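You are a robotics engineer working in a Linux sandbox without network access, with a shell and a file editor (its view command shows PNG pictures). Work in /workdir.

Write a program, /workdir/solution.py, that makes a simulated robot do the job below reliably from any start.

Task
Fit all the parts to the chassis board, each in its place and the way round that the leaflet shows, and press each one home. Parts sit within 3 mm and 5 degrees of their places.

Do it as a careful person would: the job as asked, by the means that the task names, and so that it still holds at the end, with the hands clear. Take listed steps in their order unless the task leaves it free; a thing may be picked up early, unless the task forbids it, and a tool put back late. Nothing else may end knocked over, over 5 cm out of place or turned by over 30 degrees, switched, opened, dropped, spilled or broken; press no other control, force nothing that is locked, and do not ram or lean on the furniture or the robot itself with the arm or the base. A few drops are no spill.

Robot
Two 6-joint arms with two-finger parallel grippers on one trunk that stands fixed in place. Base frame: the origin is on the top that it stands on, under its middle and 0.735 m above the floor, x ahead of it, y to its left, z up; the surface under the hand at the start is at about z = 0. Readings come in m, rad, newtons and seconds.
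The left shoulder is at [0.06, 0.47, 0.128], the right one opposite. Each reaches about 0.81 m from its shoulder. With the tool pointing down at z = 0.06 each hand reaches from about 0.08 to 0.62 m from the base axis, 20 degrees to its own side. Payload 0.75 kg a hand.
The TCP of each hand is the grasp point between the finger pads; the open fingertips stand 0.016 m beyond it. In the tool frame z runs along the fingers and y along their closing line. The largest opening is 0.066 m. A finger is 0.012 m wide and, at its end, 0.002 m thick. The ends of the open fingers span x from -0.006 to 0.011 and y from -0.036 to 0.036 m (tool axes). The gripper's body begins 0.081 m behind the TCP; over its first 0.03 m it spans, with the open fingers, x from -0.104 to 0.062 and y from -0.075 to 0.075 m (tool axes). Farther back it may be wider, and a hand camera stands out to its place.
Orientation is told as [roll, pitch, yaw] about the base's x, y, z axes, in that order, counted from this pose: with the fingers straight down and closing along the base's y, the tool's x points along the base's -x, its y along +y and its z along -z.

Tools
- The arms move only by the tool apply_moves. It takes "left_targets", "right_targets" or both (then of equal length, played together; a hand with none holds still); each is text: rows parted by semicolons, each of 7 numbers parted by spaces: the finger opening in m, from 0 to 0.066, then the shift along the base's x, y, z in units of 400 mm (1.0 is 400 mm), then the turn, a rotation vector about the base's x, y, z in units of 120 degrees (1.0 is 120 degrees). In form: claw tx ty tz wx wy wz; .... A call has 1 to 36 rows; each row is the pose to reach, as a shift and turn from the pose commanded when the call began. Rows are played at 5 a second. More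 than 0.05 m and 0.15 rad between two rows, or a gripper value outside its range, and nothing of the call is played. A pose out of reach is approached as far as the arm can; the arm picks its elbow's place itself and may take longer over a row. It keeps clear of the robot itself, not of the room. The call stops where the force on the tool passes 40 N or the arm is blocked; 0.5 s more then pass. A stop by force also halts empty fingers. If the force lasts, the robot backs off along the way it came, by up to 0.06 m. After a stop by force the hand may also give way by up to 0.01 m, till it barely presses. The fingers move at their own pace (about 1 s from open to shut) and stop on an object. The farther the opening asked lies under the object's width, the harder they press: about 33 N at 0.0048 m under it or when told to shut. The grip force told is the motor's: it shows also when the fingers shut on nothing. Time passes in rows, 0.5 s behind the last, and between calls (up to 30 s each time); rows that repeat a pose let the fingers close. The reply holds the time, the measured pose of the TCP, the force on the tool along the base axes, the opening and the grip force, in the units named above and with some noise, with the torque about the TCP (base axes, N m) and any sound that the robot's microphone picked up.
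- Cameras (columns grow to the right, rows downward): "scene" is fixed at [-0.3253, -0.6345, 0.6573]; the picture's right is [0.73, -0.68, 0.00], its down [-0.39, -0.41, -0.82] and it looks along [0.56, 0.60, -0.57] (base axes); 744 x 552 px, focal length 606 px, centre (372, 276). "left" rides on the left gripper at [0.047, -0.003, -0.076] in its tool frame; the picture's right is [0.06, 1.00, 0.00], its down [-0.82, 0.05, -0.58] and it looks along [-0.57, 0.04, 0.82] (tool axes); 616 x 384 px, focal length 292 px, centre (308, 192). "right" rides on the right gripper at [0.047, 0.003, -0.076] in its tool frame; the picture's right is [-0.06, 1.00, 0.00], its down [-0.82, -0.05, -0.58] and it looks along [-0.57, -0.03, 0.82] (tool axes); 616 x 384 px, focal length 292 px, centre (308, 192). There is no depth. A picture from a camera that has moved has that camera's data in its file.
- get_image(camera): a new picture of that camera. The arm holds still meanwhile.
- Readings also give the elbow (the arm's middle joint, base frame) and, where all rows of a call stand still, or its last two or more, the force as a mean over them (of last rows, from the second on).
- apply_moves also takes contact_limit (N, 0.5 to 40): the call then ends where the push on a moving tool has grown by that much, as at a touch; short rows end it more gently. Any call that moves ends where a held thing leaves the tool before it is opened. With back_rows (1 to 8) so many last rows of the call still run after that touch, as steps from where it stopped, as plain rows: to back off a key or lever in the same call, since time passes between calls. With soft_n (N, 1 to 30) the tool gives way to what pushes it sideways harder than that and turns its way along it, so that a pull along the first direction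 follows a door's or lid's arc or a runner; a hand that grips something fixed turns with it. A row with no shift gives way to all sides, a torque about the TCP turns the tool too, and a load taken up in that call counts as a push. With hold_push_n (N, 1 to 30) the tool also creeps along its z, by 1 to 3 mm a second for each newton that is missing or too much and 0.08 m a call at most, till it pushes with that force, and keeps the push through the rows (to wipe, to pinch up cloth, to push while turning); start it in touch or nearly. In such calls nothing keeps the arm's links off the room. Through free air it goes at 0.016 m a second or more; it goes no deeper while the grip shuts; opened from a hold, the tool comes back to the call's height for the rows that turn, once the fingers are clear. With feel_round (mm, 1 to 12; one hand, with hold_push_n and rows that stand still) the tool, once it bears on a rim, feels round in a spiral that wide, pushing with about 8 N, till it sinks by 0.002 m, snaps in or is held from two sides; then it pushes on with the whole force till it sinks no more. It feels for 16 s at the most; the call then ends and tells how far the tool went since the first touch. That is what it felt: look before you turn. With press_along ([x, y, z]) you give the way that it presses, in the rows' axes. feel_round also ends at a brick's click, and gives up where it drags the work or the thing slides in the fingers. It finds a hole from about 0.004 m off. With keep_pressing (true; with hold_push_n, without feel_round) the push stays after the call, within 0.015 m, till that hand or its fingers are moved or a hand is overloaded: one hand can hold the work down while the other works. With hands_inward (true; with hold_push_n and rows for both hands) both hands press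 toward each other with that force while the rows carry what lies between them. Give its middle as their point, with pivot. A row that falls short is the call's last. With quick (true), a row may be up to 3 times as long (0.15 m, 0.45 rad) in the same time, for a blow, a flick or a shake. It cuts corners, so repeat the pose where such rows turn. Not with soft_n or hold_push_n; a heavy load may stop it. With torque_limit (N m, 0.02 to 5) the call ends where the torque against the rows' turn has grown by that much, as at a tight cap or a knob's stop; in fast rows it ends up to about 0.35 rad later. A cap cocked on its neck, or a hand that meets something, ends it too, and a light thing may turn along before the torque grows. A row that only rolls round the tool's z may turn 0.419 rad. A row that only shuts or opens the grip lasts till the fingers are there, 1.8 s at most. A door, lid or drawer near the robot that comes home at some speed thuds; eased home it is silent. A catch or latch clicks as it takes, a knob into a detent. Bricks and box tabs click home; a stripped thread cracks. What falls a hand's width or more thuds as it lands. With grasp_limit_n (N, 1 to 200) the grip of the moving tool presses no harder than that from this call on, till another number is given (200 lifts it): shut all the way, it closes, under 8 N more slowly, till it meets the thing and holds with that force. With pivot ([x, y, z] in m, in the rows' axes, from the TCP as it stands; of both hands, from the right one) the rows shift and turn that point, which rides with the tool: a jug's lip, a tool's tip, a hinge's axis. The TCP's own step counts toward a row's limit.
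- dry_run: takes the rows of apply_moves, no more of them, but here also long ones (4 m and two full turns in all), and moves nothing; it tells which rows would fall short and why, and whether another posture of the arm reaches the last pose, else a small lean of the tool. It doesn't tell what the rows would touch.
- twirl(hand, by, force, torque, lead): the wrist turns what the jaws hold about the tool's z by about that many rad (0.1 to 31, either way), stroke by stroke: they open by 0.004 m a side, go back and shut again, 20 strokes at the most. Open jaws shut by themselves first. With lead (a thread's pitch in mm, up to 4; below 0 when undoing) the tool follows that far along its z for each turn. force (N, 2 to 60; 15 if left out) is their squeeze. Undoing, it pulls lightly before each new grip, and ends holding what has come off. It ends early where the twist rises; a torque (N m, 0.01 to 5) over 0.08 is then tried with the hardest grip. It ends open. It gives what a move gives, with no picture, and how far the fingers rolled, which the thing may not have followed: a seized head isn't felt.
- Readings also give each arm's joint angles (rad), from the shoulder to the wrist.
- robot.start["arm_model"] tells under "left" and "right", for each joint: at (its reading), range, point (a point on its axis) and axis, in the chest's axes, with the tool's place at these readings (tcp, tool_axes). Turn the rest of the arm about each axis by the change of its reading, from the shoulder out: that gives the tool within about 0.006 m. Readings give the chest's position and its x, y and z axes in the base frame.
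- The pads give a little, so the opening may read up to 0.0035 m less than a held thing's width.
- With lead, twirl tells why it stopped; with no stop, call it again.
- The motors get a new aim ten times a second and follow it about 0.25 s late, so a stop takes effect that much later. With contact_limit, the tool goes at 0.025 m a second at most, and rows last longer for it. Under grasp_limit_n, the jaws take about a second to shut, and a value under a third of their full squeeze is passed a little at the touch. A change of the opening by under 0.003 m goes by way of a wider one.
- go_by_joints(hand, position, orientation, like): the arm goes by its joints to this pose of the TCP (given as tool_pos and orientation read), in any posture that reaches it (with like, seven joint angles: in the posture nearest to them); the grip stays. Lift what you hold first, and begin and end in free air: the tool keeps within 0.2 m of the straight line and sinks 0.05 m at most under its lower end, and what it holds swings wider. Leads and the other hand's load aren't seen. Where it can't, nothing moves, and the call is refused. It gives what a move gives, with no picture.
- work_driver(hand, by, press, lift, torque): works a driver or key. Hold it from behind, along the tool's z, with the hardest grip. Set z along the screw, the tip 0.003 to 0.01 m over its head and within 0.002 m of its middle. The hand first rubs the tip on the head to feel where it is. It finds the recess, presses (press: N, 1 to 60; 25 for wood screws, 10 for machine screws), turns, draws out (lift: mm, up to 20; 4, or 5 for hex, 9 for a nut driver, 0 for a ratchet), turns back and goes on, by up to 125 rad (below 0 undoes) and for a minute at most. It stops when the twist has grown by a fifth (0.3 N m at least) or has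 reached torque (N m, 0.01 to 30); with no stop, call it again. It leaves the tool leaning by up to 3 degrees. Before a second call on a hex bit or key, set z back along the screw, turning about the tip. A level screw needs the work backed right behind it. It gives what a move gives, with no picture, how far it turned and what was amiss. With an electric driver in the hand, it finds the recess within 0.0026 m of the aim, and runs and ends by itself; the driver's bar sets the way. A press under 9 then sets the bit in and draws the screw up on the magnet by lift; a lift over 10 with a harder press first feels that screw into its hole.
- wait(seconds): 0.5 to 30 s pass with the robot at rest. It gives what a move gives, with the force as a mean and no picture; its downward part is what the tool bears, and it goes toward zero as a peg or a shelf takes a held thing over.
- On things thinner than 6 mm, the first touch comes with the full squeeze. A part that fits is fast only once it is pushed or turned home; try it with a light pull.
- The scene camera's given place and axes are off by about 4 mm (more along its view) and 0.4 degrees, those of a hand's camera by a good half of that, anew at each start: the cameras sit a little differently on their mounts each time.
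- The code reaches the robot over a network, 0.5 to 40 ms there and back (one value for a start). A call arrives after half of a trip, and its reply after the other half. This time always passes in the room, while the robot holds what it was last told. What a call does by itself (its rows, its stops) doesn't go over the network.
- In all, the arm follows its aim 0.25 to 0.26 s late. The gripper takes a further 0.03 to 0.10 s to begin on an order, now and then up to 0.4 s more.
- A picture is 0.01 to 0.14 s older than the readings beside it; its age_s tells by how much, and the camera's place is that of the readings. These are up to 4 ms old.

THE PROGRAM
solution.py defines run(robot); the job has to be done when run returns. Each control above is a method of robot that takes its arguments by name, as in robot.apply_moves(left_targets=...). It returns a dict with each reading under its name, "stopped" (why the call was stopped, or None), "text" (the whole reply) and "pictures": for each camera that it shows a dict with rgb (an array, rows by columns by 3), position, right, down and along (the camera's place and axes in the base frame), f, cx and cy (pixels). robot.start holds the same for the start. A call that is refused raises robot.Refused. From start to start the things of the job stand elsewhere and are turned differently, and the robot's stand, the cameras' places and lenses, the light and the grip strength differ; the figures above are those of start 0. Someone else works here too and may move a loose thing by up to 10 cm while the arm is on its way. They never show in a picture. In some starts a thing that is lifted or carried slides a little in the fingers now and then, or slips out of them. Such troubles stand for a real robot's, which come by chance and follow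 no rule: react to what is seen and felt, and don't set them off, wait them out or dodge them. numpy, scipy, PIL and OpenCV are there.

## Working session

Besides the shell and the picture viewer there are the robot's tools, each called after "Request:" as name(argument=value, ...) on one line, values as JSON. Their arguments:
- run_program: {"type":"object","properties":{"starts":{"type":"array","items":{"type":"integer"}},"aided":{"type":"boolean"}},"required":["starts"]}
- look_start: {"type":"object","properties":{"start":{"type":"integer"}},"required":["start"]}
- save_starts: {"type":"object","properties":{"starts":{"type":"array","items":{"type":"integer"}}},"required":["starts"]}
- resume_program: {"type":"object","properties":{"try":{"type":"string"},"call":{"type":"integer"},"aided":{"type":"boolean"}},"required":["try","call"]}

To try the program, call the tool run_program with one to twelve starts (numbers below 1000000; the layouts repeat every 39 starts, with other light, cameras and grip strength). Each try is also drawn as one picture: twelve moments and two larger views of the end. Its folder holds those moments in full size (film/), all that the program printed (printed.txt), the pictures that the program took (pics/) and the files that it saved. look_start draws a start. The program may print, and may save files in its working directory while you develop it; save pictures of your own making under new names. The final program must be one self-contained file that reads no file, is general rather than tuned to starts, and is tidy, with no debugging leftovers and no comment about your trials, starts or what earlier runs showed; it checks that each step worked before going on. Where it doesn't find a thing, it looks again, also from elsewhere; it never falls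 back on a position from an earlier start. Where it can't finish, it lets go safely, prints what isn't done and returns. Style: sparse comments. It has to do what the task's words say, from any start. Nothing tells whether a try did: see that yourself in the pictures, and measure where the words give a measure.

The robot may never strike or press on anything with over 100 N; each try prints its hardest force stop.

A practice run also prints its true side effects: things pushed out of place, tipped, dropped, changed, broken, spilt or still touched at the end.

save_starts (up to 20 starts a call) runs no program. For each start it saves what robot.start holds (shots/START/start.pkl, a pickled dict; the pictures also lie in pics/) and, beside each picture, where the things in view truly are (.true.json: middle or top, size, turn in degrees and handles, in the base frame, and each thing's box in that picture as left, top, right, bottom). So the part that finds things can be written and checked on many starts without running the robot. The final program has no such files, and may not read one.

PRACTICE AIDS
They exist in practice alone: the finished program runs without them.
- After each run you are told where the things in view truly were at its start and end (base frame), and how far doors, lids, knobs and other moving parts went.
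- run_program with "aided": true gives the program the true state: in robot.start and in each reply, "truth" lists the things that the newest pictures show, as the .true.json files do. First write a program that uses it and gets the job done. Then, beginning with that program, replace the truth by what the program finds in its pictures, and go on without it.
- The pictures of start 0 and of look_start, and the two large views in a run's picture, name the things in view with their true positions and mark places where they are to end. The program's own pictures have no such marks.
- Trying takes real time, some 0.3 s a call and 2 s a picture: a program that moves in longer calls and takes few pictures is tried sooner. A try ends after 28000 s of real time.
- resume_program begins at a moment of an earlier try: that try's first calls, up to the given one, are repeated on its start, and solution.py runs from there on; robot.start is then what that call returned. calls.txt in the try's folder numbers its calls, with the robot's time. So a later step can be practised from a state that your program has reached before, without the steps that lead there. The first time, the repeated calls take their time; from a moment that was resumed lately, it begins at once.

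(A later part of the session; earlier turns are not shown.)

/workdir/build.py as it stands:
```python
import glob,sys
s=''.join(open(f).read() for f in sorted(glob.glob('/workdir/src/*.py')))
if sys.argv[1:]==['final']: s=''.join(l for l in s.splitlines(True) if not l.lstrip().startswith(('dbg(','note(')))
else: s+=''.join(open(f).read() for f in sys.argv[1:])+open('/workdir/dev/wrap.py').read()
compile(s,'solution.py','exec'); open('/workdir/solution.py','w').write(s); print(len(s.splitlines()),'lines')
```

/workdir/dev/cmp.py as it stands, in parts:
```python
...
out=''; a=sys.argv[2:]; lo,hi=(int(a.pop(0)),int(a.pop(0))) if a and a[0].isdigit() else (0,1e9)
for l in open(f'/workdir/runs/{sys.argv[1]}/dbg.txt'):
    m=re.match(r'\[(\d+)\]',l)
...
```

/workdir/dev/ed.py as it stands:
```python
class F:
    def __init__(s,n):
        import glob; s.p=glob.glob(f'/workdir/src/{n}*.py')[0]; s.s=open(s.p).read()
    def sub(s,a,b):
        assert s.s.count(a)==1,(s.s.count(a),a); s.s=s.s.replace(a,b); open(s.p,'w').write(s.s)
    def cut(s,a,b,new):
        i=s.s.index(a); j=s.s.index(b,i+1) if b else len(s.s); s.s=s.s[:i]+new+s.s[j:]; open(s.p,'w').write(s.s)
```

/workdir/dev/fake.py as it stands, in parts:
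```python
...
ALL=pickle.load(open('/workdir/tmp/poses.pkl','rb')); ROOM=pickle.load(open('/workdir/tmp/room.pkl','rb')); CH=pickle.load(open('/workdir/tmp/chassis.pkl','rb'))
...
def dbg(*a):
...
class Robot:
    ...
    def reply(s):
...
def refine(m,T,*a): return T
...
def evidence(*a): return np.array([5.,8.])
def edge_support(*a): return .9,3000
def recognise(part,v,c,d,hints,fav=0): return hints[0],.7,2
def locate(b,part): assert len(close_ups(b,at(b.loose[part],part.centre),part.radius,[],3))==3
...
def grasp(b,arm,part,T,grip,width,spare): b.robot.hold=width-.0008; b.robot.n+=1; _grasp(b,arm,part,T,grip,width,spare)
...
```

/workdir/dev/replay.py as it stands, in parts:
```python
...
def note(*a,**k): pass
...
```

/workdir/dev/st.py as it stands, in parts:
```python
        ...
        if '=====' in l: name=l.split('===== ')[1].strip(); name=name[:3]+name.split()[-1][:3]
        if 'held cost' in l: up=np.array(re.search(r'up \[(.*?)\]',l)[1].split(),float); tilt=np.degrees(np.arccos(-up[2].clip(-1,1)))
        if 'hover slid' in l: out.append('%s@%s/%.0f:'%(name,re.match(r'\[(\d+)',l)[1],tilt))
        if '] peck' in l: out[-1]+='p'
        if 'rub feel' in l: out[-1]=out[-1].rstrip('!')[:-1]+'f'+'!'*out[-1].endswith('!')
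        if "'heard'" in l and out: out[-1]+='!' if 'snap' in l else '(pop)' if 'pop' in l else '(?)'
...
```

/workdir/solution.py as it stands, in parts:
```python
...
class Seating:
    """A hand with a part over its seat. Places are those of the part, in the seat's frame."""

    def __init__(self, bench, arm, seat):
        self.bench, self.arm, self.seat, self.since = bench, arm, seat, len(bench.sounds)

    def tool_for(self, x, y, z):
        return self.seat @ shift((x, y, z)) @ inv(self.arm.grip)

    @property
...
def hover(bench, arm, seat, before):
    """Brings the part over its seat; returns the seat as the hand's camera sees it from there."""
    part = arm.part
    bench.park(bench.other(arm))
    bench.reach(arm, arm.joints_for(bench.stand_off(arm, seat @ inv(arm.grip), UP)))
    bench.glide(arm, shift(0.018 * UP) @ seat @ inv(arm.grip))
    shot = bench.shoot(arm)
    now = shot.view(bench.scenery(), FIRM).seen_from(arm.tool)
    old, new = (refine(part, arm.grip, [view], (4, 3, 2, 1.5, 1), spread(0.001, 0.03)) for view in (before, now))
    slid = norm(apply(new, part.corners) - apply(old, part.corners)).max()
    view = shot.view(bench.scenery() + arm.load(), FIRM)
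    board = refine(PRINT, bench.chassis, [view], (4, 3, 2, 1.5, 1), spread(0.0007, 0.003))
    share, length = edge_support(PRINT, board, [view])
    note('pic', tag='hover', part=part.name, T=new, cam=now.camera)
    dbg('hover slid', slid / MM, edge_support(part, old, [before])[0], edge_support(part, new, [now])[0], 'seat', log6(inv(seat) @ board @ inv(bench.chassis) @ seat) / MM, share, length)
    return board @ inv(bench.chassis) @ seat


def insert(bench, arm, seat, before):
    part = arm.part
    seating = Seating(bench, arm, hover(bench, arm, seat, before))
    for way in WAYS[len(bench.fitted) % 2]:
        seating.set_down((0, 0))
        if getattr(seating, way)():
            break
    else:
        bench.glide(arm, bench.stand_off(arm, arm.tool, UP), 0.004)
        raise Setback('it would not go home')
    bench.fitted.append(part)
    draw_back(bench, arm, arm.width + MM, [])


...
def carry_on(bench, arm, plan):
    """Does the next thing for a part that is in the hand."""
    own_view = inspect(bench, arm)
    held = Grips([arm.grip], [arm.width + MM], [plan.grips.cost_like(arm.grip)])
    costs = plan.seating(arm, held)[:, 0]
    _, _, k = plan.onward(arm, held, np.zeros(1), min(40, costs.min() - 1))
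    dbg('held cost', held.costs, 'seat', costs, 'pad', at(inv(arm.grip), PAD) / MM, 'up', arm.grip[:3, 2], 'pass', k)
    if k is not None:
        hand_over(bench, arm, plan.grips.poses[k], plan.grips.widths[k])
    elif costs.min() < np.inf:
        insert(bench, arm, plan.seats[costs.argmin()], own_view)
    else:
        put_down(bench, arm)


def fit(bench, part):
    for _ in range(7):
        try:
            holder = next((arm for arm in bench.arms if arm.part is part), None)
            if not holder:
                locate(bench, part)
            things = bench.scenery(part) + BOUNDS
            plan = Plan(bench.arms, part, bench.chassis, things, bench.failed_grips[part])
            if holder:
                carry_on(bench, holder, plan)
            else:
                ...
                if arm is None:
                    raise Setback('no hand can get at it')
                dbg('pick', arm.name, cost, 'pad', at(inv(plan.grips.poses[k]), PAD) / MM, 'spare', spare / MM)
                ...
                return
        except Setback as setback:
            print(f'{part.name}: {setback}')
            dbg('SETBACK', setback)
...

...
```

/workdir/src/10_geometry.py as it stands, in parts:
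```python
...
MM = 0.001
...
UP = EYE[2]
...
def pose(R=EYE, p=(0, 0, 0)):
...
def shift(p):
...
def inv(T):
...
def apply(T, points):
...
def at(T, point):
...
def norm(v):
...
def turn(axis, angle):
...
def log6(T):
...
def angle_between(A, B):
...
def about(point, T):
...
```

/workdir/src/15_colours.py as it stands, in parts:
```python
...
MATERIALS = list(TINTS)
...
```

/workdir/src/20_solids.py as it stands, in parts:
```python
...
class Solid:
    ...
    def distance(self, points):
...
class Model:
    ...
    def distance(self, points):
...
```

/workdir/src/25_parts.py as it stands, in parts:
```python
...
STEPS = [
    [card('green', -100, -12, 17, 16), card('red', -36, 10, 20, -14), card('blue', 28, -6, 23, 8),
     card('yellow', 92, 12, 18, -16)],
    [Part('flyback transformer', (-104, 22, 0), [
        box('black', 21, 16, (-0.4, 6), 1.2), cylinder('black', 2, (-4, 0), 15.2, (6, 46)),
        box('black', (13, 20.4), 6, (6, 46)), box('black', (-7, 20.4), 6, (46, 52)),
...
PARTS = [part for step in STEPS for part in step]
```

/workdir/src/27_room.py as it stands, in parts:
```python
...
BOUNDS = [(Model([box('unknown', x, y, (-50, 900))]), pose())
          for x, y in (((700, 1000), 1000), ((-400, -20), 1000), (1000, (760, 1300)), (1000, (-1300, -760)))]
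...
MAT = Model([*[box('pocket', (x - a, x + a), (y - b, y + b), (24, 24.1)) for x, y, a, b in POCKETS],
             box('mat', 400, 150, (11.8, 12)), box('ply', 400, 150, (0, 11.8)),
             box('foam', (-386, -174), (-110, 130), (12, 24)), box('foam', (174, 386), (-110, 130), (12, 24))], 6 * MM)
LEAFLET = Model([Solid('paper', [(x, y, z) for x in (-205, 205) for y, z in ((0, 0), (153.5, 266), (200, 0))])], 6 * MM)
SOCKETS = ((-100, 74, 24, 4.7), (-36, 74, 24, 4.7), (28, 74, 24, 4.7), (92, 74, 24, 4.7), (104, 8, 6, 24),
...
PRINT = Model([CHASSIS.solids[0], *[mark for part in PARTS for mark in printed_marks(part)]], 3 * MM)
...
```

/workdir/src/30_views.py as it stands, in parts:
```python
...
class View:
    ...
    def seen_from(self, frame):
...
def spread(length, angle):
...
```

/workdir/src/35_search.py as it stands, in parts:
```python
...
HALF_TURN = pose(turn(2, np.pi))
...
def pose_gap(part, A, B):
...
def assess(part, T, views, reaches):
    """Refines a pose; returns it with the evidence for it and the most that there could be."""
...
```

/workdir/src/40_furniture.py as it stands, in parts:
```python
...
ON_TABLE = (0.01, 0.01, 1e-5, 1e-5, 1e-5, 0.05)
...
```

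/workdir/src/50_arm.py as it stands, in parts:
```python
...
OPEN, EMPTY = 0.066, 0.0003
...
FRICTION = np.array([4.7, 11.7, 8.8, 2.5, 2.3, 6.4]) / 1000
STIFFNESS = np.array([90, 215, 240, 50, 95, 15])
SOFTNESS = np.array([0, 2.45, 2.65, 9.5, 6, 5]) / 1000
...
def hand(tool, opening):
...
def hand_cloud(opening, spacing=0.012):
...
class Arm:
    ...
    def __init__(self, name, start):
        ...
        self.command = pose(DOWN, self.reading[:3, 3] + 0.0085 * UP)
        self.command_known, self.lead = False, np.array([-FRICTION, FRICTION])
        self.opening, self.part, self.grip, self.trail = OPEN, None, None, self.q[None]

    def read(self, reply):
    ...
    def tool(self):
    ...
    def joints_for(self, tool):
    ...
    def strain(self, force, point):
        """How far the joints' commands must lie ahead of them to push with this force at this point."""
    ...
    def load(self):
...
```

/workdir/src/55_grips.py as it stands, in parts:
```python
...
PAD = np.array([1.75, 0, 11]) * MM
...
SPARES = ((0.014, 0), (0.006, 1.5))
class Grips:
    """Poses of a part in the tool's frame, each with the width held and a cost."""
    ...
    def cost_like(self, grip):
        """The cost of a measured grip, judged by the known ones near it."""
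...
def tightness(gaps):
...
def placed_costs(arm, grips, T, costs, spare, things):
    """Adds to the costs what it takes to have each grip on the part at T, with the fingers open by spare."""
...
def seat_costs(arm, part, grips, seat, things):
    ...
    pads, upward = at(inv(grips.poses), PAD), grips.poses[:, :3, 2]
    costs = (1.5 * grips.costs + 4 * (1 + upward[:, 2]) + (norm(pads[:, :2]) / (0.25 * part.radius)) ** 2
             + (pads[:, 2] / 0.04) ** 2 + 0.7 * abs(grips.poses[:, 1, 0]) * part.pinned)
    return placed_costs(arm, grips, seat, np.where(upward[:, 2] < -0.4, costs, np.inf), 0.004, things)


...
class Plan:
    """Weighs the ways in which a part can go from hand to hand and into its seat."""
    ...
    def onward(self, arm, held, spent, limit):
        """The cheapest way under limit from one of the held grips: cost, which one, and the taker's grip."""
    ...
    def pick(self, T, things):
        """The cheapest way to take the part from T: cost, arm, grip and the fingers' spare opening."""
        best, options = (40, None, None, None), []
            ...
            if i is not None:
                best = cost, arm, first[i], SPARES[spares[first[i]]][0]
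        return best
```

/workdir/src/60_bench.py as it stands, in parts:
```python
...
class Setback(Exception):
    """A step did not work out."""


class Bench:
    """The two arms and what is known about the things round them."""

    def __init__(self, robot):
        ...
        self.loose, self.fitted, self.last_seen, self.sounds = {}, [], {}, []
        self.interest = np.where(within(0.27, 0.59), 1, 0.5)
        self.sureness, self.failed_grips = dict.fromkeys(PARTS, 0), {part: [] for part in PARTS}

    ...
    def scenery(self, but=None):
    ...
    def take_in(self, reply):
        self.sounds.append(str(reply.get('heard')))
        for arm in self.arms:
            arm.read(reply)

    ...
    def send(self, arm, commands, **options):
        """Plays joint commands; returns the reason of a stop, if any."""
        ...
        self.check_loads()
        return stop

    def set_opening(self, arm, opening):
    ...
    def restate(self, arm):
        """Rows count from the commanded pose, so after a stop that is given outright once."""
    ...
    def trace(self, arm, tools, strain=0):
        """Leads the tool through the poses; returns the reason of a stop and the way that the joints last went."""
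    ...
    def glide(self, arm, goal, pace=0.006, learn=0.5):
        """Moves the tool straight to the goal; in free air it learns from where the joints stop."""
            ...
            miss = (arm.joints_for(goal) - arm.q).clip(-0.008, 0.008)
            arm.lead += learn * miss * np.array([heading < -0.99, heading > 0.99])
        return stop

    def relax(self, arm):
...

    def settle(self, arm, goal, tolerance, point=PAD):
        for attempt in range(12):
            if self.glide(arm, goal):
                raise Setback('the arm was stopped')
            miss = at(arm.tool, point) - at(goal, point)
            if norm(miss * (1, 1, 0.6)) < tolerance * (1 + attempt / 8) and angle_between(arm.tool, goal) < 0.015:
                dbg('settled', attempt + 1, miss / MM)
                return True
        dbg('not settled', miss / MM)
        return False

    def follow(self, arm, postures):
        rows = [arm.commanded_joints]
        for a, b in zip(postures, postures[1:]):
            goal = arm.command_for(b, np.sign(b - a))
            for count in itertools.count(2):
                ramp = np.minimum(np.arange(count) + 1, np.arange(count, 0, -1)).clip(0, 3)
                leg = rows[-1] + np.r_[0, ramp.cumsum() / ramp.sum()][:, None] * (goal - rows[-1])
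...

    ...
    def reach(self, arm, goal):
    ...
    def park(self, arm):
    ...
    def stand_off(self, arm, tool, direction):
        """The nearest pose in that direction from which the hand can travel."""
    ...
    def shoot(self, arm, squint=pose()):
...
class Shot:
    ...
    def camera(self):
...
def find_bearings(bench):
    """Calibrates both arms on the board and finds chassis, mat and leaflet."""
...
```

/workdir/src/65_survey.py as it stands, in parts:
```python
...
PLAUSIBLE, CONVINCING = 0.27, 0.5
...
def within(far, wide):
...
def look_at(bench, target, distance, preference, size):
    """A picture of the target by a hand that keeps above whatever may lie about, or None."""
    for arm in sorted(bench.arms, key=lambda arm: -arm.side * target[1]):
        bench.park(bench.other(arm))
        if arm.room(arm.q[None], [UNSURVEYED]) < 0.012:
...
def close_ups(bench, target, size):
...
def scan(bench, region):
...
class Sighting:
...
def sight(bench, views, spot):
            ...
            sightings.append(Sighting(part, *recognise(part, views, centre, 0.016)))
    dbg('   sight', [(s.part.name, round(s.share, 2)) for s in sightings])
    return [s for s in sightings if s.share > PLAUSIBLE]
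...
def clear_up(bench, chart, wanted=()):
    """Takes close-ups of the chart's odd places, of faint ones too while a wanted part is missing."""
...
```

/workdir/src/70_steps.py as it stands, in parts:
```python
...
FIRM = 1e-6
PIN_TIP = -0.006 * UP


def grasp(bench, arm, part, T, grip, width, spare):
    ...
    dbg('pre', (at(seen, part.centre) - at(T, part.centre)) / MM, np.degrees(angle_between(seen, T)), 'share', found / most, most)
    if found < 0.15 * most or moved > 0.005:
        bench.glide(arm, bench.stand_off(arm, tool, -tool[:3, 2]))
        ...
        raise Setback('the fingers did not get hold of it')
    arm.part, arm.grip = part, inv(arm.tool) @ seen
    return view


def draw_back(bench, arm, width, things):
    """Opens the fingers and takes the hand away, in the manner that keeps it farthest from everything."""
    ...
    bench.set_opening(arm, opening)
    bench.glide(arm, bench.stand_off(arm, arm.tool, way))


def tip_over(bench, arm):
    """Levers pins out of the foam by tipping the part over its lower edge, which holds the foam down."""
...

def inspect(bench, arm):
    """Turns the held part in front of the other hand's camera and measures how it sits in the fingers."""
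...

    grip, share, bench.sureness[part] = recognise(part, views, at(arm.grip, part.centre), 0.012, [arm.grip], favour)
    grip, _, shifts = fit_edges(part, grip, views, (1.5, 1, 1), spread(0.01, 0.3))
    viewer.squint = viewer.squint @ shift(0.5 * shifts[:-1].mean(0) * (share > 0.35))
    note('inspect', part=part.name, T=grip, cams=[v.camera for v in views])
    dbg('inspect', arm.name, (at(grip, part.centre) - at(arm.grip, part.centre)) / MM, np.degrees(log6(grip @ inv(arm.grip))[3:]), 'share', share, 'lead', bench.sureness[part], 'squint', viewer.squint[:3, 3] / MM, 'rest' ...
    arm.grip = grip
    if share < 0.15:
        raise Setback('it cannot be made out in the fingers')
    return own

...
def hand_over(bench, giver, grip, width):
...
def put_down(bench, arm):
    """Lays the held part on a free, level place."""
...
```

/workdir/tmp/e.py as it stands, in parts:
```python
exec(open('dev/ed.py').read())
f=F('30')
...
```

```bash
cd /workdir && cat > src/75_seating.py <<'E'


# ---------------------------------------------------------------- setting a part in

PIN_TIP = -0.006 * UP
SLIDES = shift(np.concatenate([[0 * UP]] + [r * turn(1, np.arange(8) * np.pi / 4)[..., 0] for r in (0.0025, 0.005)]))


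class Seating:
    """A hand with a part over its seat. Places are those of the part, in the seat's frame."""

    def __init__(self, bench, arm, seat):
        self.bench, self.arm, self.seat, self.since = bench, arm, seat, len(bench.sounds)

    def tool_for(self, height):
        return self.seat @ shift(height * UP) @ inv(self.arm.grip)

    @property
    def place(self):
        return at(inv(self.seat) @ self.arm.tool @ self.arm.grip, PIN_TIP) - PIN_TIP

    @property
    def snapped(self):
        heard = ' '.join(self.bench.sounds[self.since:])
        return heard.rfind('snap') > heard.rfind('pop')

    def land(self):
        """Sets the part down; tells whether it got as low as it should."""
        self.bench.settle(self.arm, self.tool_for(0.0105), 0.8 * MM, at(self.arm.grip, PIN_TIP))
        self.bench.glide(self.arm, self.tool_for(0.004), 0.002, 0)
        dbg('peck', self.place / MM, self.arm.force[2])
        return self.place[2] < 0.009

    def feel_round(self, force, width):
        arm = self.arm
        self.bench.send(arm, [arm.commanded_joints] * 2, hold_push_n=force, feel_round=width, press_along=[0, 0, -1])
        dbg('rub feel', self.place / MM, arm.force[2])
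        arm.command, arm.command_known = arm.reading, False

    def press(self):
        """Presses on while the part is in its holes and stays upright."""
        arm, start = self.arm, self.place
        self.bench.restate(arm)
        for force in (8, 13, 17):
            if self.snapped or self.place[2] > 0.0058 or norm((self.place - start)[:2]) > 0.0025:
                break
            goal = shift(-0.003 * UP) @ arm.tool
            if self.bench.trace(arm, [goal] * 2, arm.strain(-force * UP, arm.grip[:3, 3]))[0]:
                break
            dbg('press', force, self.place / MM, arm.force[2])
        self.bench.relax(arm)


def slide_since(before, now, part, grip):
    """How far the held part has moved between two views of the hand's own camera."""
    old = refine(part, grip, [before], (3, 2, 1.5, 1), spread(0.001, 0.03))
    fits = [refine(part, T, [now], (4, 3, 2, 1.5, 1), spread(0.001, 0.03)) for T in SLIDES @ grip]
    slides = np.array([norm(apply(T, part.corners) - apply(old, part.corners)).max() for T in fits])
    found, most = np.transpose([evidence(part, T, now) for T in fits])
    dbg('slides', slides[0] / MM, found[0] / most[0], slides[found.argmax()] / MM, found.max() / most[0])
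    return slides[np.argmax(found / most[0] - 15 * slides)]


def hover(bench, arm, seat, before):
    """Brings the part over its seat; returns the seat as the hand's camera sees it from there."""
    bench.glide(arm, shift(0.018 * UP) @ seat @ inv(arm.grip))
    shot = bench.shoot(arm)
    slid = slide_since(before, shot.view(bench.scenery(), FIRM).seen_from(arm.tool), arm.part, arm.grip)
    view = shot.view(bench.scenery() + arm.load(), FIRM)
    board = refine(PRINT, bench.chassis, [view], (6, 4, 3, 2, 1.5, 1), spread(0.0007, 0.003))
    share, length = edge_support(PRINT, board, [view])
    note('pic', tag='hover', part=arm.part.name, T=arm.tool @ arm.grip, cam=view.camera)
    dbg('hover slid', slid / MM, 'seat', log6(inv(seat) @ board @ inv(bench.chassis) @ seat) / MM, share, length)
    if slid > 0.003:
        raise Setback('it has slid in the fingers')
    if length < 300:
        return seat
    if share < 0.45:
        bench.board_in_doubt = True
        raise Setback('the board is not as it was')
    return board @ inv(bench.chassis) @ seat


def insert(bench, arm, seat, before):
    part = arm.part
    bench.park(bench.other(arm))
    bench.reach(arm, arm.joints_for(bench.stand_off(arm, seat @ inv(arm.grip), UP)))
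    try:
        for force, width in ((12, 3), (15, 4)):
            seating = Seating(bench, arm, hover(bench, arm, seat, before))
            if not seating.land():
                break
            if not seating.snapped:
                seating.feel_round(force, width)
            if not seating.snapped:
                seating.press()
            if seating.snapped:
                bench.fitted.append(part)
                draw_back(bench, arm, arm.width + MM, [])
                return
        raise Setback('it would not go home')
    except Setback:
        bench.failed_grips[part].append(arm.grip)
        bench.glide(arm, bench.stand_off(arm, arm.tool, UP), 0.004, 0)
        raise
E
cat > src/80_job.py <<'E'


# ---------------------------------------------------------------- the job

def plan_for(bench, part):
    return Plan(bench.arms, part, bench.chassis, bench.scenery(part) + BOUNDS, bench.failed_grips[part])


def take(bench, part, shift_others=True):
    """Picks the part up or, if no hand can get at it, moves a neighbour out of the way."""
    locate(bench, part)
    plan, seen = plan_for(bench, part), bench.loose[part]
    if is_home(bench, part, seen.T):
        bench.fitted.append(bench.loose.pop(part).part)
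        return
    choice = plan.pick(seen.T, plan.things)
    if choice:
        pick_up(bench, part, *choice)
        return
    neighbours = sorted(bench.loose.values(), key=lambda other: norm(other.centre - seen.centre))[1:4]
    for other in neighbours * shift_others:
        if plan.pick(seen.T, [thing for thing in plan.things if thing[0] is not other.part]):
            take(bench, other.part, False)
            empty_hands(bench)
            return
    raise Impasse('no hand can get at it')


def carry_on(bench, arm):
    """Does the next thing for a part that is in the hand."""
    own_view, plan = inspect(bench, arm), plan_for(bench, arm.part)
    held = Grips([arm.grip], [arm.width + MM], [plan.grips.cost_like(arm.grip)])
    costs = plan.seating(arm, held)[:, 0]
    _, _, k = plan.onward(arm, held, np.zeros(1), min(40, costs.min() - 1))
    dbg('held cost', held.costs, 'seat', costs, 'pad', at(inv(arm.grip), PAD) / MM, 'up', arm.grip[:3, 2], 'pass', k)
    if k is not None:
        hand_over(bench, arm, plan.grips.poses[k], plan.grips.widths[k])
    elif costs.min() < np.inf:
        insert(bench, arm, plan.seats[costs.argmin()], own_view)
    else:
        put_down(bench, arm)


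def empty_hands(bench, but=None):
    for arm in bench.arms:
        if arm.part and arm.part is not but:
            put_down(bench, arm)


def is_home(bench, part, T):
    seats = [bench.chassis @ part.seat @ twin for twin in (pose(), HALF_TURN)[:1 + part.symmetric]]
    return any(norm(at(T, part.centre) - at(seat, part.centre)) < 0.002 and angle_between(T, seat) < 0.2 for seat in seats)


def check_board(bench):
    """Finds the board anew; a fitted part that does not look right counts as loose until it is seen to be home."""
    targets = apply(bench.chassis, np.array([(x, y, 0.02) for x in (-0.07, 0.06) for y in (-0.055, 0.045)]))
    shots = [look_at(bench, target, 0.15, lambda lines: lines @ (-0.6, 0, 2), 0.04) for target in targets]
    shots = list(filter(None, shots))
    if not shots:
        raise Setback('no camera can get at the board')
    views = [shot.view(bench.scenery()) for shot in shots]
    fits = [refine(PRINT, bench.chassis, views, (18, 12, 8, 5, 3, 2, 1.5)[k:], ON_TABLE) for k in (0, 2, 4)]
    best = max(fits, key=lambda T: edge_support(PRINT, T, views)[0])
    dbg('board', log6(inv(bench.chassis) @ best) / MM, edge_support(PRINT, bench.chassis, views), edge_support(PRINT, best, views))
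    if edge_support(PRINT, best, views)[0] > edge_support(PRINT, bench.chassis, views)[0] + 0.1:
        bench.chassis = best
    for part in list(bench.fitted):
        views, seat = [shot.view(bench.scenery(part)) for shot in shots], bench.chassis @ part.seat
        (T, found, most), twin = (assess(part, start, views, (3, 2, 1.5, 1)) for start in (seat, seat @ HALF_TURN))
        dbg('check', part.name, log6(about(-part.centre, inv(seat) @ T)) / MM, found / most, twin[1] / most)
        if found < PLAUSIBLE * most or not is_home(bench, part, twin[0] if twin[1] > found + 0.05 * most else T):
            bench.fitted.remove(part)
            bench.loose[part] = Sighting(part, seat, CONVINCING, 0)
    bench.board_in_doubt = False


def fit(bench, part):
    for _ in range(14):
        try:
            if bench.board_in_doubt:
                check_board(bench)
            if part in bench.fitted:
                return
            empty_hands(bench, part)
            holder = next((arm for arm in bench.arms if arm.part), None)
            if holder:
                carry_on(bench, holder)
            else:
                dbg('=====', part.name)
                take(bench, part)
        except (Setback, bench.robot.Refused) as setback:
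            print(f'{part.name}: {setback}')
            dbg('SETBACK', setback)
            if isinstance(setback, Impasse):
                return


def assemble(bench):
    find_bearings(bench)
    note('cal', e=[a.errors for a in bench.arms], ch=bench.chassis, mat=bench.mat, leaflet=bench.leaflet)
    clear_up(bench, scan(bench, within(0.27, 0.6)), PARTS)
    note('survey', loose={p.name: (s.T, s.share, s.lead) for p, s in bench.loose.items()})
    for step in STEPS:
        for part in step * 2:
            fit(bench, part)
    bench.board_in_doubt = True
    for part in PARTS:
        fit(bench, part)


def stand_back(bench):
    for arm in bench.arms * 2:
        bench.park(arm)


def run(robot):
    bench = Bench(robot)
    for stage in (assemble, empty_hands, stand_back):
        try:
            stage(bench)
        except (Setback, robot.Refused) as setback:
            print(setback)
    missing = [part.name for part in PARTS if part not in bench.fitted]
    print('Not fitted: ' + ', '.join(missing) if missing else 'All parts are fitted.')
E
python3 - <<'E'
exec(open('dev/ed.py').read())
f=F('60')
f.sub('''    """A step did not work out."""
''','''    """A step did not work out."""


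class Impasse(Setback):
    """A step did not work out, and would not if it were tried again at once."""
''')
f.sub("self.interest = np.where(within(0.27, 0.59), 1, 0.5)","self.interest, self.board_in_doubt = np.where(within(0.27, 0.59), 1, 0.5), False")
f.sub("        self.sounds.append(str(reply.get('heard')))\n","        self.sounds.append(str(reply.get('heard')))\n        self.board_in_doubt |= 'pop' in self.sounds[-1]\n")
f.cut("            arm.lead += learn","        return stop","""            lead = arm.lead + learn * miss * np.array([heading < -0.99, heading > 0.99])
            arm.lead = lead.clip(LEAD - 0.6 * FRICTION - 0.006, LEAD + 0.6 * FRICTION + 0.006)
""")
f.cut("    def settle(","    def follow(",'''    def settle(self, arm, goal, tolerance, point=PAD):
        """Brings a point of the tool to its goal; gives up where something is in the way."""
        lead, misses = arm.lead, []
        for attempt in range(12):
            if self.glide(arm, goal):
                break
            misses.append(norm((at(arm.tool, point) - at(goal, point)) * (1, 1, 0.6)))
            if misses[-1] < tolerance * (1 + attempt / 8) and angle_between(arm.tool, goal) < 0.015 * (1 + attempt / 8):
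                dbg('settled', attempt + 1, np.array(misses) / MM)
                return True
            if attempt > 1 and min(misses) > 0.002 and misses[-1] > 0.7 * misses[-3]:
                break
        dbg('not settled', np.array(misses) / MM, (at(arm.tool, point) - at(goal, point)) / MM)
        arm.lead = lead
        return False

''')
f=F('50')
f.sub("STIFFNESS = ","LEAD = np.array([-FRICTION, FRICTION])\nSTIFFNESS = ")
f.sub("False, np.array([-FRICTION, FRICTION])","False, LEAD")
f=F('55')
f.sub("costs = (1.5 * grips.costs + 4 * (1 + upward[:, 2])","costs = (1.5 * grips.costs + 9 * (1 + upward[:, 2])")
f.sub("    return placed_costs(arm, grips, seat, np.where(upward","    lowest = apply(inv(grips.poses), hand_cloud(grips.widths, 0.02))[..., 2].min(1)\n    costs += tightness(lowest - 0.3 * MM)\n    return placed_costs(arm, grips, seat, np.where(upward")
f.sub('''T: cost, arm, grip and the fingers' spare opening."""''','''T: arm, grip, width and the fingers' spare opening; or None."""''')
f.sub('''                best = cost, arm, first[i], SPARES[spares[first[i]]][0]
        return best
''','''                best = cost, arm, first[i], SPARES[spares[first[i]]][0]
        _, arm, k, spare = best
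        dbg('pick', arm and arm.name, best[0], 'pad', arm and at(inv(self.grips.poses[k]), PAD) / MM, 'spare', spare and spare / MM)
        return arm and (arm, self.grips.poses[k], self.grips.widths[k], spare)
''')
f=F('70')
f.sub("PIN_TIP = -0.006 * UP\n","")
f.cut("    if found < 0.15 * most or moved","    arm.part, arm.grip = part, inv","""    if found < (0.12 if part in bench.loose else -0.1) * most or moved > 0.005:
        bench.glide(arm, bench.stand_off(arm, tool, -tool[:3, 2]))
        raise Setback('it is no longer where it was')
    arrived = bench.settle(arm, seen @ inv(grip), 0.9 * MM)
    if arrived:
        bench.set_opening(arm, 0)
    dbg('width', arm.width / MM, 'for', width / MM)
    if not (arrived and max(EMPTY, width - 0.005) < arm.width < width + 0.004):
        bench.failed_grips[part].append(grip)
        draw_back(bench, arm, max(width, arm.width * arrived), [(part, seen)])
        raise Setback('the fingers did not get hold of it')
""")
f.sub("inv(arm.tool) @ seen\n    return view\n","inv(arm.tool) @ seen\n")
f.sub("    bench.glide(arm, bench.stand_off(arm, arm.tool, way))","    bench.glide(arm, bench.stand_off(arm, arm.tool, way), learn=0)")
f.cut("def tip_over(","def inspect(",'''def foam_support(bench, arm):
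    """How well the hand's camera sees the foam lie on the mat."""
    view = bench.shoot(arm).view(bench.scenery() + arm.load(), FIRM)
    return edge_support(FOAM, refine(FOAM, bench.mat, [view], (4, 3, 2, 1.5), spread(0.0005, 0.002)), [view])[0]


def draw_pins(bench, arm):
    """Lifts an upright part a little; tells whether the foam stayed down."""
    start, before = arm.tool, foam_support(bench, arm)
    bench.glide(arm, shift(0.016 * UP) @ start, 0.002, 0)
    after = foam_support(bench, arm)
    dbg('foam', before, after)
    if after > 0.6 * before:
        return True
    bench.glide(arm, start, 0.002, 0)
    return False


def pick_up(bench, part, arm, grip, width, spare):
    bench.park(bench.other(arm))
    seen = bench.loose[part]
    grasp(bench, arm, part, seen.T, grip, width, spare)
    bench.sureness[part] = bench.loose.pop(part).lead
    pricked = part.pinned and FOAM.distance(apply(inv(bench.mat) @ seen.T, part.corners)).min() < -0.003
    if pricked and not draw_pins(bench, arm):
        bench.loose[part] = seen
        draw_back(bench, arm, arm.width + MM, [])
        raise Impasse('it sticks in the foam')
    bench.glide(arm, bench.stand_off(arm, arm.tool, UP), 0.005)


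''')
f=F('27')
f.sub("LEAFLET = Model(","FOAM = Model([solid for solid in MAT.solids if MATERIALS[solid.material] in ('foam', 'pocket')], 4 * MM)\nLEAFLET = Model(")
E
cat dev/fake.py
```

```text
# kinematic dry run of the state machine with vision stubbed: fake.py START [names]
exec(open('/workdir/dev/replay.py').read())
ALL=pickle.load(open('/workdir/tmp/poses.pkl','rb')); ROOM=pickle.load(open('/workdir/tmp/room.pkl','rb')); CH=pickle.load(open('/workdir/tmp/chassis.pkl','rb'))
VERB=os.environ.get('V')
def dbg(*a):
    if VERB or a[0] in('no route',): print('   ',*a)
class Robot:
    Refused=KeyError
    def __init__(s,n):
        s.start=pickle.load(open(f'/workdir/shots/{n}/start.pkl','rb')); s.b=Bench(s); s.t=0; s.pics=0
        s.cmd={a.name:a.reading for a in s.b.arms}; s.w={a.name:.066 for a in s.b.arms}; s.q={a.name:a.q for a in s.b.arms}; s.hold=0
    def step(s,a):
        c=solve_joints(inv(a.shoulder)@s.cmd[a.name]); c=c+SOFTNESS*gravity_torque(c); s.q[a.name]=np.clip(s.q[a.name],c-FRICTION,c+FRICTION)
    def reply(s):
        r={'stopped':None,'t':s.t}
        for a in s.b.arms:
            T=a.shoulder@chain(s.q[a.name])[2]; n=a.name
            r.update({n+'_tool_pos':T[:3,3],n+'_orientation':Rotation.from_matrix(T[:3,:3]@DOWN).as_euler('xyz'),n+'_joint angles':[0]*7,n+'_width':s.w[n],n+'_ft_force':[0,0,0]})
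            if a.part and norm((T@a.grip-s.b.chassis@a.part.seat)[:2,3])<.01 and (T@a.grip-s.b.chassis@a.part.seat)[2,3]<-.002: r['heard']='snap'
        return r
    def apply_moves(s,**kw):
        for a in s.b.arms:
            if a.name+'_targets' in kw:
                C=s.cmd[a.name]; qs=[]
                for row in kw[a.name+'_targets'].split(';'):
                    v=np.array(row.split(),float); N=pose(rotation(v[4:]*np.radians(120))@C[:3,:3],C[:3,3]+v[1:4]*.4)
                    assert norm((N-s.cmd[a.name])[:3,3])<=.05 and angle_between(N,s.cmd[a.name])<=.15
                    s.cmd[a.name]=N; s.step(a); s.t+=.2; qs.append(s.q[a.name])
                    if v[0]>0: s.w[a.name]=v[0]
                    elif not a.part: s.w[a.name]=s.hold
                if joint_room(np.array(qs)).min()<-.04: print('    joint limit',np.array(qs)[joint_room(np.array(qs)).argmin()])
        s.t+=.5; return s.reply()
    def wait(s,seconds): return s.reply()
    def go_by_joints(s,hand,position,orientation,like):
        s.cmd[hand]=pose(Rotation.from_euler('xyz',orientation).as_matrix()@DOWN,position); return s.reply()
    def get_image(s,camera):
        a=s.b.arms[camera=='right']; C=a.shoulder@chain(s.q[camera])[2]@a.mount_reading; s.pics+=1
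        return {'pictures':{camera:dict(rgb=np.zeros((384,616,3),np.uint8),right=C[:3,0],down=C[:3,1],along=C[:3,2],position=C[:3,3])}}
WAYS=(('press','press','feel_round'),('feel_round','press','press'))
def draw(*a): pass
def refine(m,T,*a): return T
def fit_edges(m,T,v,*a): return T,None,np.zeros((len(v),2))
def evidence(*a): return np.array([5.,8.])
def edge_support(*a): return .9,3000
def recognise(part,v,c,d,hints,fav=0): return hints[0],.7,2
def locate(b,part): assert len(close_ups(b,at(b.loose[part],part.centre),part.radius,[],3))==3
_grasp=grasp
def grasp(b,arm,part,T,grip,width,spare): b.robot.hold=width-.0008; b.robot.n+=1; _grasp(b,arm,part,T,grip,width,spare)
if __name__=='__main__':
    s=int(sys.argv[1]); r=Robot(s); b=r.b; b.chassis=CH[s]; b.mat=ROOM[s]; b.leaflet=b.mat@shift([0,.163,0]); b.keep_out=[]
    b.loose={p:ALL[s][p.name] for p in PARTS if p.name in ALL[s]}; out=[]
    for p in list(b.loose):
        if sys.argv[2:] and not any(a in p.name for a in sys.argv[2:]): continue
        t,t0,r.n=time.time(),r.t,0; fit(b,p); out.append('%s%s g%d %.0fs/%.0f'%(p.name[:9],'' if p in b.fitted else ' FAIL',r.n,r.t-t0,time.time()-t))
    print(s,'; '.join(out),'| sim',round(r.t),'pics',r.pics)
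```

```bash
cd /workdir && python3 - <<'E'
exec(open('dev/ed.py').read())
f=F('55')
f.sub("    lowest = apply(inv(grips.poses), hand_cloud(grips.widths, 0.02))[..., 2].min(1)\n    costs += tightness(lowest - 0.3 * MM)\n",
"    fingertips = pads[:, 2] - abs(upward) @ (0.0053, 0.002, 0.005) - abs(upward[:, 1]) * grips.widths / 2\n    costs += tightness(fingertips - 0.5 * MM)\n")
f=F('65')
f.sub("    for arm in sorted(bench.arms, key=lambda arm: -arm.side * target[1]):\n","    for arm in sorted((arm for arm in bench.arms if not arm.part), key=lambda arm: -arm.side * target[1]):\n")
f=F('70')
f.sub("    grip, share, bench.sureness[part] = recognise(part, views, at(arm.grip, part.centre), 0.012, [arm.grip], favour)\n",
"""    grip, share, lead = recognise(part, views, at(arm.grip, part.centre), 0.012, [arm.grip], favour)
    if share < 0.4 or pose_gap(part, grip, arm.grip) > 0.5:
        for centre in (PAD, at(grip, part.centre)):
            grip, share, lead = recognise(part, views, centre, 0.02, [arm.grip, grip], favour)
""")
f.sub("'lead', bench.sureness[part]","'lead', lead")
f.sub("""    arm.grip = grip
    if share < 0.15:
        raise Setback('it cannot be made out in the fingers')
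""","""    if share < 0.2:
        put_down(bench, arm)
        raise Setback('it cannot be made out in the fingers')
    arm.grip, bench.sureness[part] = grip, lead
""")
s=open('dev/fake.py').read()
s=s.replace("WAYS=(('press','press','feel_round'),('feel_round','press','press'))\n","").replace("(len(v),2)","(len(v),3)")
s=s.replace("assert len(close_ups(b,at(b.loose[part],part.centre),part.radius,[],3))==3","S=close_ups(b,b.loose[part].centre,part.radius); dbg('far',[norm(x.camera[:3,3]-b.loose[part].centre).round(3) for x in S]); assert len(S)==3")
s=s.replace("{p:ALL[s][p.name] for","{p:Sighting(p,ALL[s][p.name],.6,1) for")
s=s.replace("        s.t+=.5; return s.reply()","        s.t+=.5; return {**s.reply(),**({'heard':'snap'} if 'feel_round' in kw else {})}")
s=s.replace("    print(s,'; '","    check_board(b); stand_back(b); print(s,len(b.fitted),'; '")
open('dev/fake.py','w').write(s)
E
grep -h "inspect " runs/013_*/dbg.txt | sed -E 's/.*share ([-0-9.]+) lead ([-0-9.]+).*/\1/' | sort -n | head -12 | tr '\n' ' '
(python3 dev/fake.py 35 2>&1 | tail -8) & (python3 dev/fake.py 5 2>&1 | tail -8); wait
```

```text
0.32 0.34 0.36 0.38 0.38 0.38 0.39 0.39 0.39 0.4 0.41 0.42 35 16 green car g1 59s/3; red card g1 68s/3; blue card g1 67s/4; yellow ca g1 66s/3; flyback t g2 112s/8; silver he g1 58s/4; yellow tr g1 66s/3; gold heat g2 103s/4; tuner g2 96s/3; blue capa g2 91s/5; brown cap g2 91s/5; delay lin g1 66s/3; long chip g1 59s/3; mains cho g2 91s/4; fuse carr g1 58s/2; short chi g1 65s/3 | sim 1237 pics 200
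5 17 green car g1 60s/3; red card g1 67s/3; blue card g1 57s/3; yellow ca g2 96s/4; flyback t g1 64s/6; silver he g2 99s/5; yellow tr g2 96s/4; gold heat g3 135s/6; tuner g1 62s/2; blue capa g2 105s/6; brown cap g2 103s/5; delay lin g2 106s/5; long chip g1 69s/2; mains cho g2 106s/3; fuse carr g1 69s/2; relay g2 98s/4; short chi g3 144s/4 | sim 1549 pics 248
```

```bash
cd /workdir
python3 build.py dev/x4.py
```

```text
2179 lines
```

Request:
run_program(starts=[14,16,24])

```text
start 14: the program ran to its end; ended at 743 s after 307 calls; force stops 3, the hardest at 62 N; side effects: none; picture: runs/014_start14/film.png
truly, at the start (base frame, m): chassis board middle [0.305, -0.07, 0.027], turned -90.0 degrees; green module card middle [0.412, 0.21, 0.043], turned -90.0 degrees; red module card middle [0.33, -0.28, 0.043], turned -90.0 degrees; blue module card middle [0.248, 0.28, 0.043], turned -90.0 degrees; yellow module card middle [0.412, -0.28, 0.043], turned -90.0 degrees; flyback transformer middle [0.184, 0.254, 0.042], turned 19.0 degrees; silver heat sink middle [0.304, -0.477, 0.018], turned -4.0 degrees; yellow transformer middle [0.511, -0.339, 0.017], turned -16.0 degrees; gold heat sink middle [0.295, 0.403, 0.009], turned 10.0 degrees; tuner can middle [0.461, 0.039, 0.034], turned -177.0 degrees; large blue capacitor middle [0.412, -0.405, 0.04], turned -49.0 degrees; small brown capacitor middle [0.35, 0.342, 0.011], turned -4.0 degrees; delay line middle [0.355, 0.38, 0.005], turned 155.0 degrees; mains choke middle [0.438, -0.186, 0.019], turned -68.0 degrees; fuse carrier middle [0.5, 0.233, 0.006], turned 101.0 degrees; blue relay middle [0.25, -0.273, 0.031], turned 45.0 degrees
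truly, at the end (base frame, m): chassis board middle [0.305, -0.07, 0.027], turned -90.0 degrees; green module card middle [0.412, 0.21, 0.043], turned -90.0 degrees; red module card middle [0.33, -0.28, 0.043], turned -90.0 degrees; blue module card middle [0.248, 0.28, 0.043], turned -90.0 degrees; yellow module card middle [0.412, -0.28, 0.043], turned -90.0 degrees; flyback transformer middle [0.184, 0.254, 0.042], turned 19.0 degrees; silver heat sink middle [0.304, -0.477, 0.018], turned -4.0 degrees; yellow transformer middle [0.511, -0.339, 0.017], turned -16.0 degrees; gold heat sink middle [0.295, 0.403, 0.009], turned 10.0 degrees; tuner can middle [0.461, 0.039, 0.034], turned -177.0 degrees; large blue capacitor middle [0.412, -0.405, 0.04], turned -49.0 degrees; small brown capacitor middle [0.35, 0.342, 0.011], turned -4.0 degrees; delay line middle [0.355, 0.38, 0.005], turned 155.0 degrees; long chip middle [0.187, -0.285, 0.018], turned 110.0 degrees; mains choke middle [0.438, -0.186, 0.019], turned -68.0 degrees; fuse carrier middle [0.5, 0.233, 0.006], turned 101.0 degrees
times 167 175 645 scan 25 found 15 missing ['blue card', 'flyback transformer', 'tuner'] weak [('long chip', np.float64(0.28))]
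real 992 in calls 862, calls 307 pics 119 sim 743

start 16: the program ran to its end; ended at 714 s after 274 calls; force stops 0; side effects: none; picture: runs/014_start16/film.png
truly, at the start (base frame, m): chassis board middle [0.355, 0.03, 0.027], turned -90.0 degrees; green module card middle [0.462, 0.31, 0.043], turned -90.0 degrees; red module card middle [0.38, -0.18, 0.043], turned -90.0 degrees; blue module card middle [0.298, 0.38, 0.043], turned -90.0 degrees; yellow module card middle [0.462, -0.18, 0.043], turned -90.0 degrees; flyback transformer middle [0.57, 0.3, 0.021], turned 156.0 degrees; silver heat sink middle [0.22, -0.077, 0.02], turned 71.0 degrees; yellow transformer middle [0.472, -0.411, 0.019], turned -87.0 degrees; gold heat sink middle [0.245, 0.29, 0.022], turned -38.0 degrees; tuner can middle [0.491, 0.172, 0.036], turned 12.0 degrees; large blue capacitor middle [0.188, -0.359, 0.012], turned -90.0 degrees; small brown capacitor middle [0.231, 0.369, 0.021], turned 180.0 degrees; delay line middle [0.389, 0.415, 0.034], turned 50.0 degrees; long chip middle [0.204, -0.234, 0.008], turned -88.0 degrees; mains choke middle [0.478, -0.088, 0.022], turned 41.0 degrees; fuse carrier middle [0.337, 0.475, 0.011], turned 8.0 degrees
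truly, at the end (base frame, m): chassis board middle [0.355, 0.03, 0.027], turned -90.0 degrees; green module card middle [0.462, 0.31, 0.043], turned -90.0 degrees; red module card middle [0.38, -0.18, 0.043], turned -90.0 degrees; blue module card middle [0.298, 0.38, 0.043], turned -90.0 degrees; yellow module card middle [0.462, -0.18, 0.043], turned -90.0 degrees; flyback transformer middle [0.57, 0.3, 0.021], turned 156.0 degrees; silver heat sink middle [0.22, -0.077, 0.02], turned 71.0 degrees; yellow transformer middle [0.472, -0.411, 0.019], turned -87.0 degrees; gold heat sink middle [0.245, 0.29, 0.022], turned -38.0 degrees; tuner can middle [0.491, 0.172, 0.036], turned 12.0 degrees; large blue capacitor middle [0.188, -0.359, 0.012], turned -90.0 degrees; small brown capacitor middle [0.231, 0.369, 0.021], turned 180.0 degrees; delay line middle [0.389, 0.415, 0.034], turned 50.0 degrees; long chip middle [0.204, -0.234, 0.008], turned -88.0 degrees; mains choke middle [0.478, -0.088, 0.022], turned 41.0 degrees; fuse carrier middle [0.337, 0.475, 0.011], turned 8.0 degrees
times 182 143 619 scan 25 found 12 missing ['blue card', 'flyback transformer', 'silver heat sink', 'tuner', 'delay line', 'thermistor'] weak []
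real 953 in calls 822, calls 274 pics 110 sim 714

start 24: the program ran to its end; ended at 625 s after 247 calls; force stops 0; side effects: none; picture: runs/014_start24/film.png
truly, at the start (base frame, m): chassis board middle [0.355, -0.02, 0.027], turned -90.0 degrees; green module card middle [0.462, 0.26, 0.043], turned -90.0 degrees; red module card middle [0.38, -0.23, 0.043], turned -90.0 degrees; blue module card middle [0.298, 0.33, 0.043], turned -90.0 degrees; yellow module card middle [0.462, -0.23, 0.043], turned -90.0 degrees; flyback transformer middle [0.248, 0.435, 0.017], turned 16.0 degrees; silver heat sink middle [0.526, -0.402, 0.017], turned 44.0 degrees; yellow transformer middle [0.244, -0.452, 0.014], turned 104.0 degrees; gold heat sink middle [0.323, 0.437, 0.009], turned 15.0 degrees; tuner can middle [0.213, 0.241, 0.017], turned 0.0 degrees; large blue capacitor middle [0.506, -0.471, 0.013], turned 58.0 degrees; small brown capacitor middle [0.384, 0.276, 0.034], turned 40.0 degrees; delay line middle [0.544, 0.264, 0.009], turned -136.0 degrees; long chip middle [0.364, -0.466, 0.007], turned 75.0 degrees; mains choke middle [0.204, -0.324, 0.009], turned -62.0 degrees; fuse carrier middle [0.486, 0.404, 0.011], turned -5.0 degrees
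truly, at the end (base frame, m): chassis board middle [0.355, -0.02, 0.027], turned -90.0 degrees; green module card middle [0.462, 0.26, 0.043], turned -90.0 degrees; red module card middle [0.38, -0.23, 0.043], turned -90.0 degrees; blue module card middle [0.298, 0.33, 0.043], turned -90.0 degrees; yellow module card middle [0.462, -0.23, 0.043], turned -90.0 degrees; flyback transformer middle [0.248, 0.435, 0.017], turned 16.0 degrees; silver heat sink middle [0.526, -0.402, 0.017], turned 44.0 degrees; yellow transformer middle [0.244, -0.452, 0.014], turned 104.0 degrees; gold heat sink middle [0.323, 0.437, 0.009], turned 15.0 degrees; tuner can middle [0.213, 0.241, 0.017], turned 0.0 degrees; large blue capacitor middle [0.506, -0.471, 0.013], turned 58.0 degrees; small brown capacitor middle [0.384, 0.276, 0.034], turned 40.0 degrees; delay line middle [0.544, 0.264, 0.009], turned -136.0 degrees; long chip middle [0.364, -0.466, 0.007], turned 75.0 degrees; mains choke middle [0.204, -0.324, 0.009], turned -62.0 degrees; fuse carrier middle [0.486, 0.404, 0.011], turned -5.0 degrees
times 195 159 477 scan 27 found 10 missing ['green card', 'red card', 'brown capacitor', 'delay line', 'fuse carrier', 'relay', 'thermistor', 'short chip'] weak [('yellow card', np.float64(0.31)), ('blue card', np.float64(0.29))]
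real 837 in calls 719, calls 247 pics 100 sim 625
```

```bash
cd /workdir && sed -i 's/round(s.share, 2)) for s in sightings/round(float(s.share), 2)) for s in sightings/' src/65_survey.py; cat > dev/sv.py <<'E'
# sv.py RUN [n]: survey log in short
import sys,re
L=open(f'/workdir/runs/{sys.argv[1]}/dbg.txt').read().replace('np.float64','').splitlines()
for l in L:
    if '=====' in l: break
    if 'scan' in l and 'True' in l: continue
    if 'sight' in l:
        S=eval(l.split('sight')[1]); n=len(S); S=sorted(S,key=lambda s:-s[1])[:3]; print('  ->',n,' '.join('%s %.2f'%(a[:9],b) for a,b in S if b>.15))
    else: print(re.sub(r'\.? +',' ',l)[:200],end='' if 'examine' in l else '\n')
E
python3 dev/sv.py 014_start14; python3 dev/sv.py 014_start24
```

```text
[102] reply {'stopped': 'stopped in row 14 (left hand): the arm was blocked (hand on something outside); the commanded pose is now the measured one'}
[105] reply {'stopped': 'stopped in row 7 (left hand): the arm was blocked (hand on something outside); the commanded pose is now the measured one'}
[108] reply {'stopped': 'stopped in row 7 (left hand): the arm was blocked (hand on something outside); the commanded pose is now the measured one'}
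[111] reply {'stopped': 'stopped in row 6 (left hand): the force on the tool passed its limit at 62 N (the readings are from after the stop); the commanded pose is now the measured one'}
[114] reply {'stopped': 'stopped in row 5 (left hand): the force on the tool passed its limit at 47 N (the readings are from after the stop); the commanded pose is now the measured one'}
[117] reply {'stopped': 'stopped in row 5 (left hand): the force on the tool passed its limit at 47 N (the readings are from after the stop); the commanded pose is now the measured one'}
[136] examine [300 412 5.] 0.92   -> 3 gold heat 0.76 yellow ca 0.23 yellow tr 0.21
[142] examine [296 392 5.] 0.93   -> 12 gold heat 0.45
[150] examine [297.19 401.73 -2.47] 0.88 again  -> 3 gold heat 0.72 yellow ca 0.31 yellow tr 0.20
[156] examine [412 208 29.] 0.88   -> 3 green car 0.67 short chi 0.35
[164] examine [500 232 5.] 0.89   -> 3 fuse carr 0.80 short chi 0.32 thermisto 0.29
[172] examine [352 380 5.] 0.89   -> 3 delay lin 0.77 brown cap 0.73 short chi 0.35
[179] examine [ 308 -488 5.] 0.88   -> 3 silver he 0.66 short chi 0.41 long chip 0.34
[187] examine [176 344 5.] 0.87   -> 3 short chi 0.74 mains cho 0.42 fuse carr 0.40
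[194] examine [352 344 5.] 0.86   -> 9 fuse carr 0.47 brown cap 0.39 delay lin 0.33
[200] examine [500.66 230.79 -5.02] 0.85 again  -> 3 fuse carr 0.80 short chi 0.35 thermisto 0.35
[208] examine [ 524 -344 5.] 0.85   -> 3 yellow tr 0.65
[215] examine [ 436 -192 17.01] 0.84   -> 3 mains cho 0.63 short chi 0.34
[224] examine [388.65 306.73 -7.27] 0.87 again  -> 7 brown cap 0.37 long chip 0.26
[233] examine [ 420 -288 29.01] 0.87   -> 3 yellow ca 0.63 gold heat 0.24
[240] examine [301.36 407.36 -24.76] 0.85 again  -> 8 gold heat 0.46 tuner 0.25
[248] examine [ 252 -276 29.01] 0.85   -> 3 relay 0.71 blue capa 0.17
[254] examine [ 412 -404 29.01] 0.83   -> 3 blue capa 0.61 thermisto 0.37
[262] examine [196 344 5.] 0.81   -> 4 short chi 0.39
[269] examine [182.37 344.24 -3.79] 0.75 again  -> 3 short chi 0.81 long chip 0.49 mains cho 0.37
[278] examine [ 504 -340 5.] 0.75   -> 3 thermisto 0.78
[285] examine [ 336 -272 29.01] 0.75   -> 3 red card 0.70 fuse carr 0.17
[291] examine [ 416 -268 29.01] 0.68   -> 6 short chi 0.43 long chip 0.28 brown cap 0.22
[298] examine [182.29 344.64 -3.87] 0.67 again  -> 3 short chi 0.85 fuse carr 0.38 mains cho 0.35
[306] examine [ 332 -292 29.01] 0.67   -> 4 long chip 0.22
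[127] examine [312 452 5.] 0.94   -> 3 gold heat 0.72 yellow ca 0.31 yellow tr 0.16
[136] examine [244 456 5.] 0.95   -> 3 flyback t 0.60 short chi 0.59 long chip 0.54
[143] examine [316 432 5.] 0.94   -> 11 
[150] examine [228 444 5.] 0.93   -> 11 brown cap 0.48 short chi 0.29 thermisto 0.19
[158] examine [ 504 -468 5.] 0.93   -> 3 blue capa 0.78 relay 0.31 blue card 0.29
[166] examine [256 440 5.] 0.92   -> 10 brown cap 0.39 short chi 0.25 long chip 0.24
[174] examine [ 540 -412 5.] 0.91   -> 3 short chi 0.69 silver he 0.66 long chip 0.54
[181] examine [ 536 -392 5.] 0.92   -> 3 silver he 0.58 short chi 0.34 long chip 0.29
[189] examine [ 526.63 -399.02 7.78] 0.91 again  -> 3 silver he 0.71 short chi 0.68 long chip 0.58
[196] examine [ 364 -480 5.] 0.92   -> 3 short chi 0.68 fuse carr 0.42 mains cho 0.38
[203] examine [ 368 -460 5.] 0.93   -> 7 short chi 0.41 long chip 0.34 mains cho 0.18
[211] examine [ 365.32 -471.48 -0.24] 0.93 again  -> 3 long chip 0.73 short chi 0.65 mains cho 0.33
[218] examine [ 200 -324 5.] 0.89   -> 3 mains cho 0.70 short chi 0.33 long chip 0.33
[224] examine [ 240 -464 5.] 0.88   -> 3 yellow tr 0.64 short chi 0.38
[232] examine [232 240 17.01] 0.88   -> 5 tuner 0.53 thermisto 0.46 silver he 0.29
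[238] examine [200 248 5.] 0.89   -> 7 short chi 0.19 silver he 0.16
[246] examine [ 228 -448 5.] 0.87   -> 8 long chip 0.24 short chi 0.23
```

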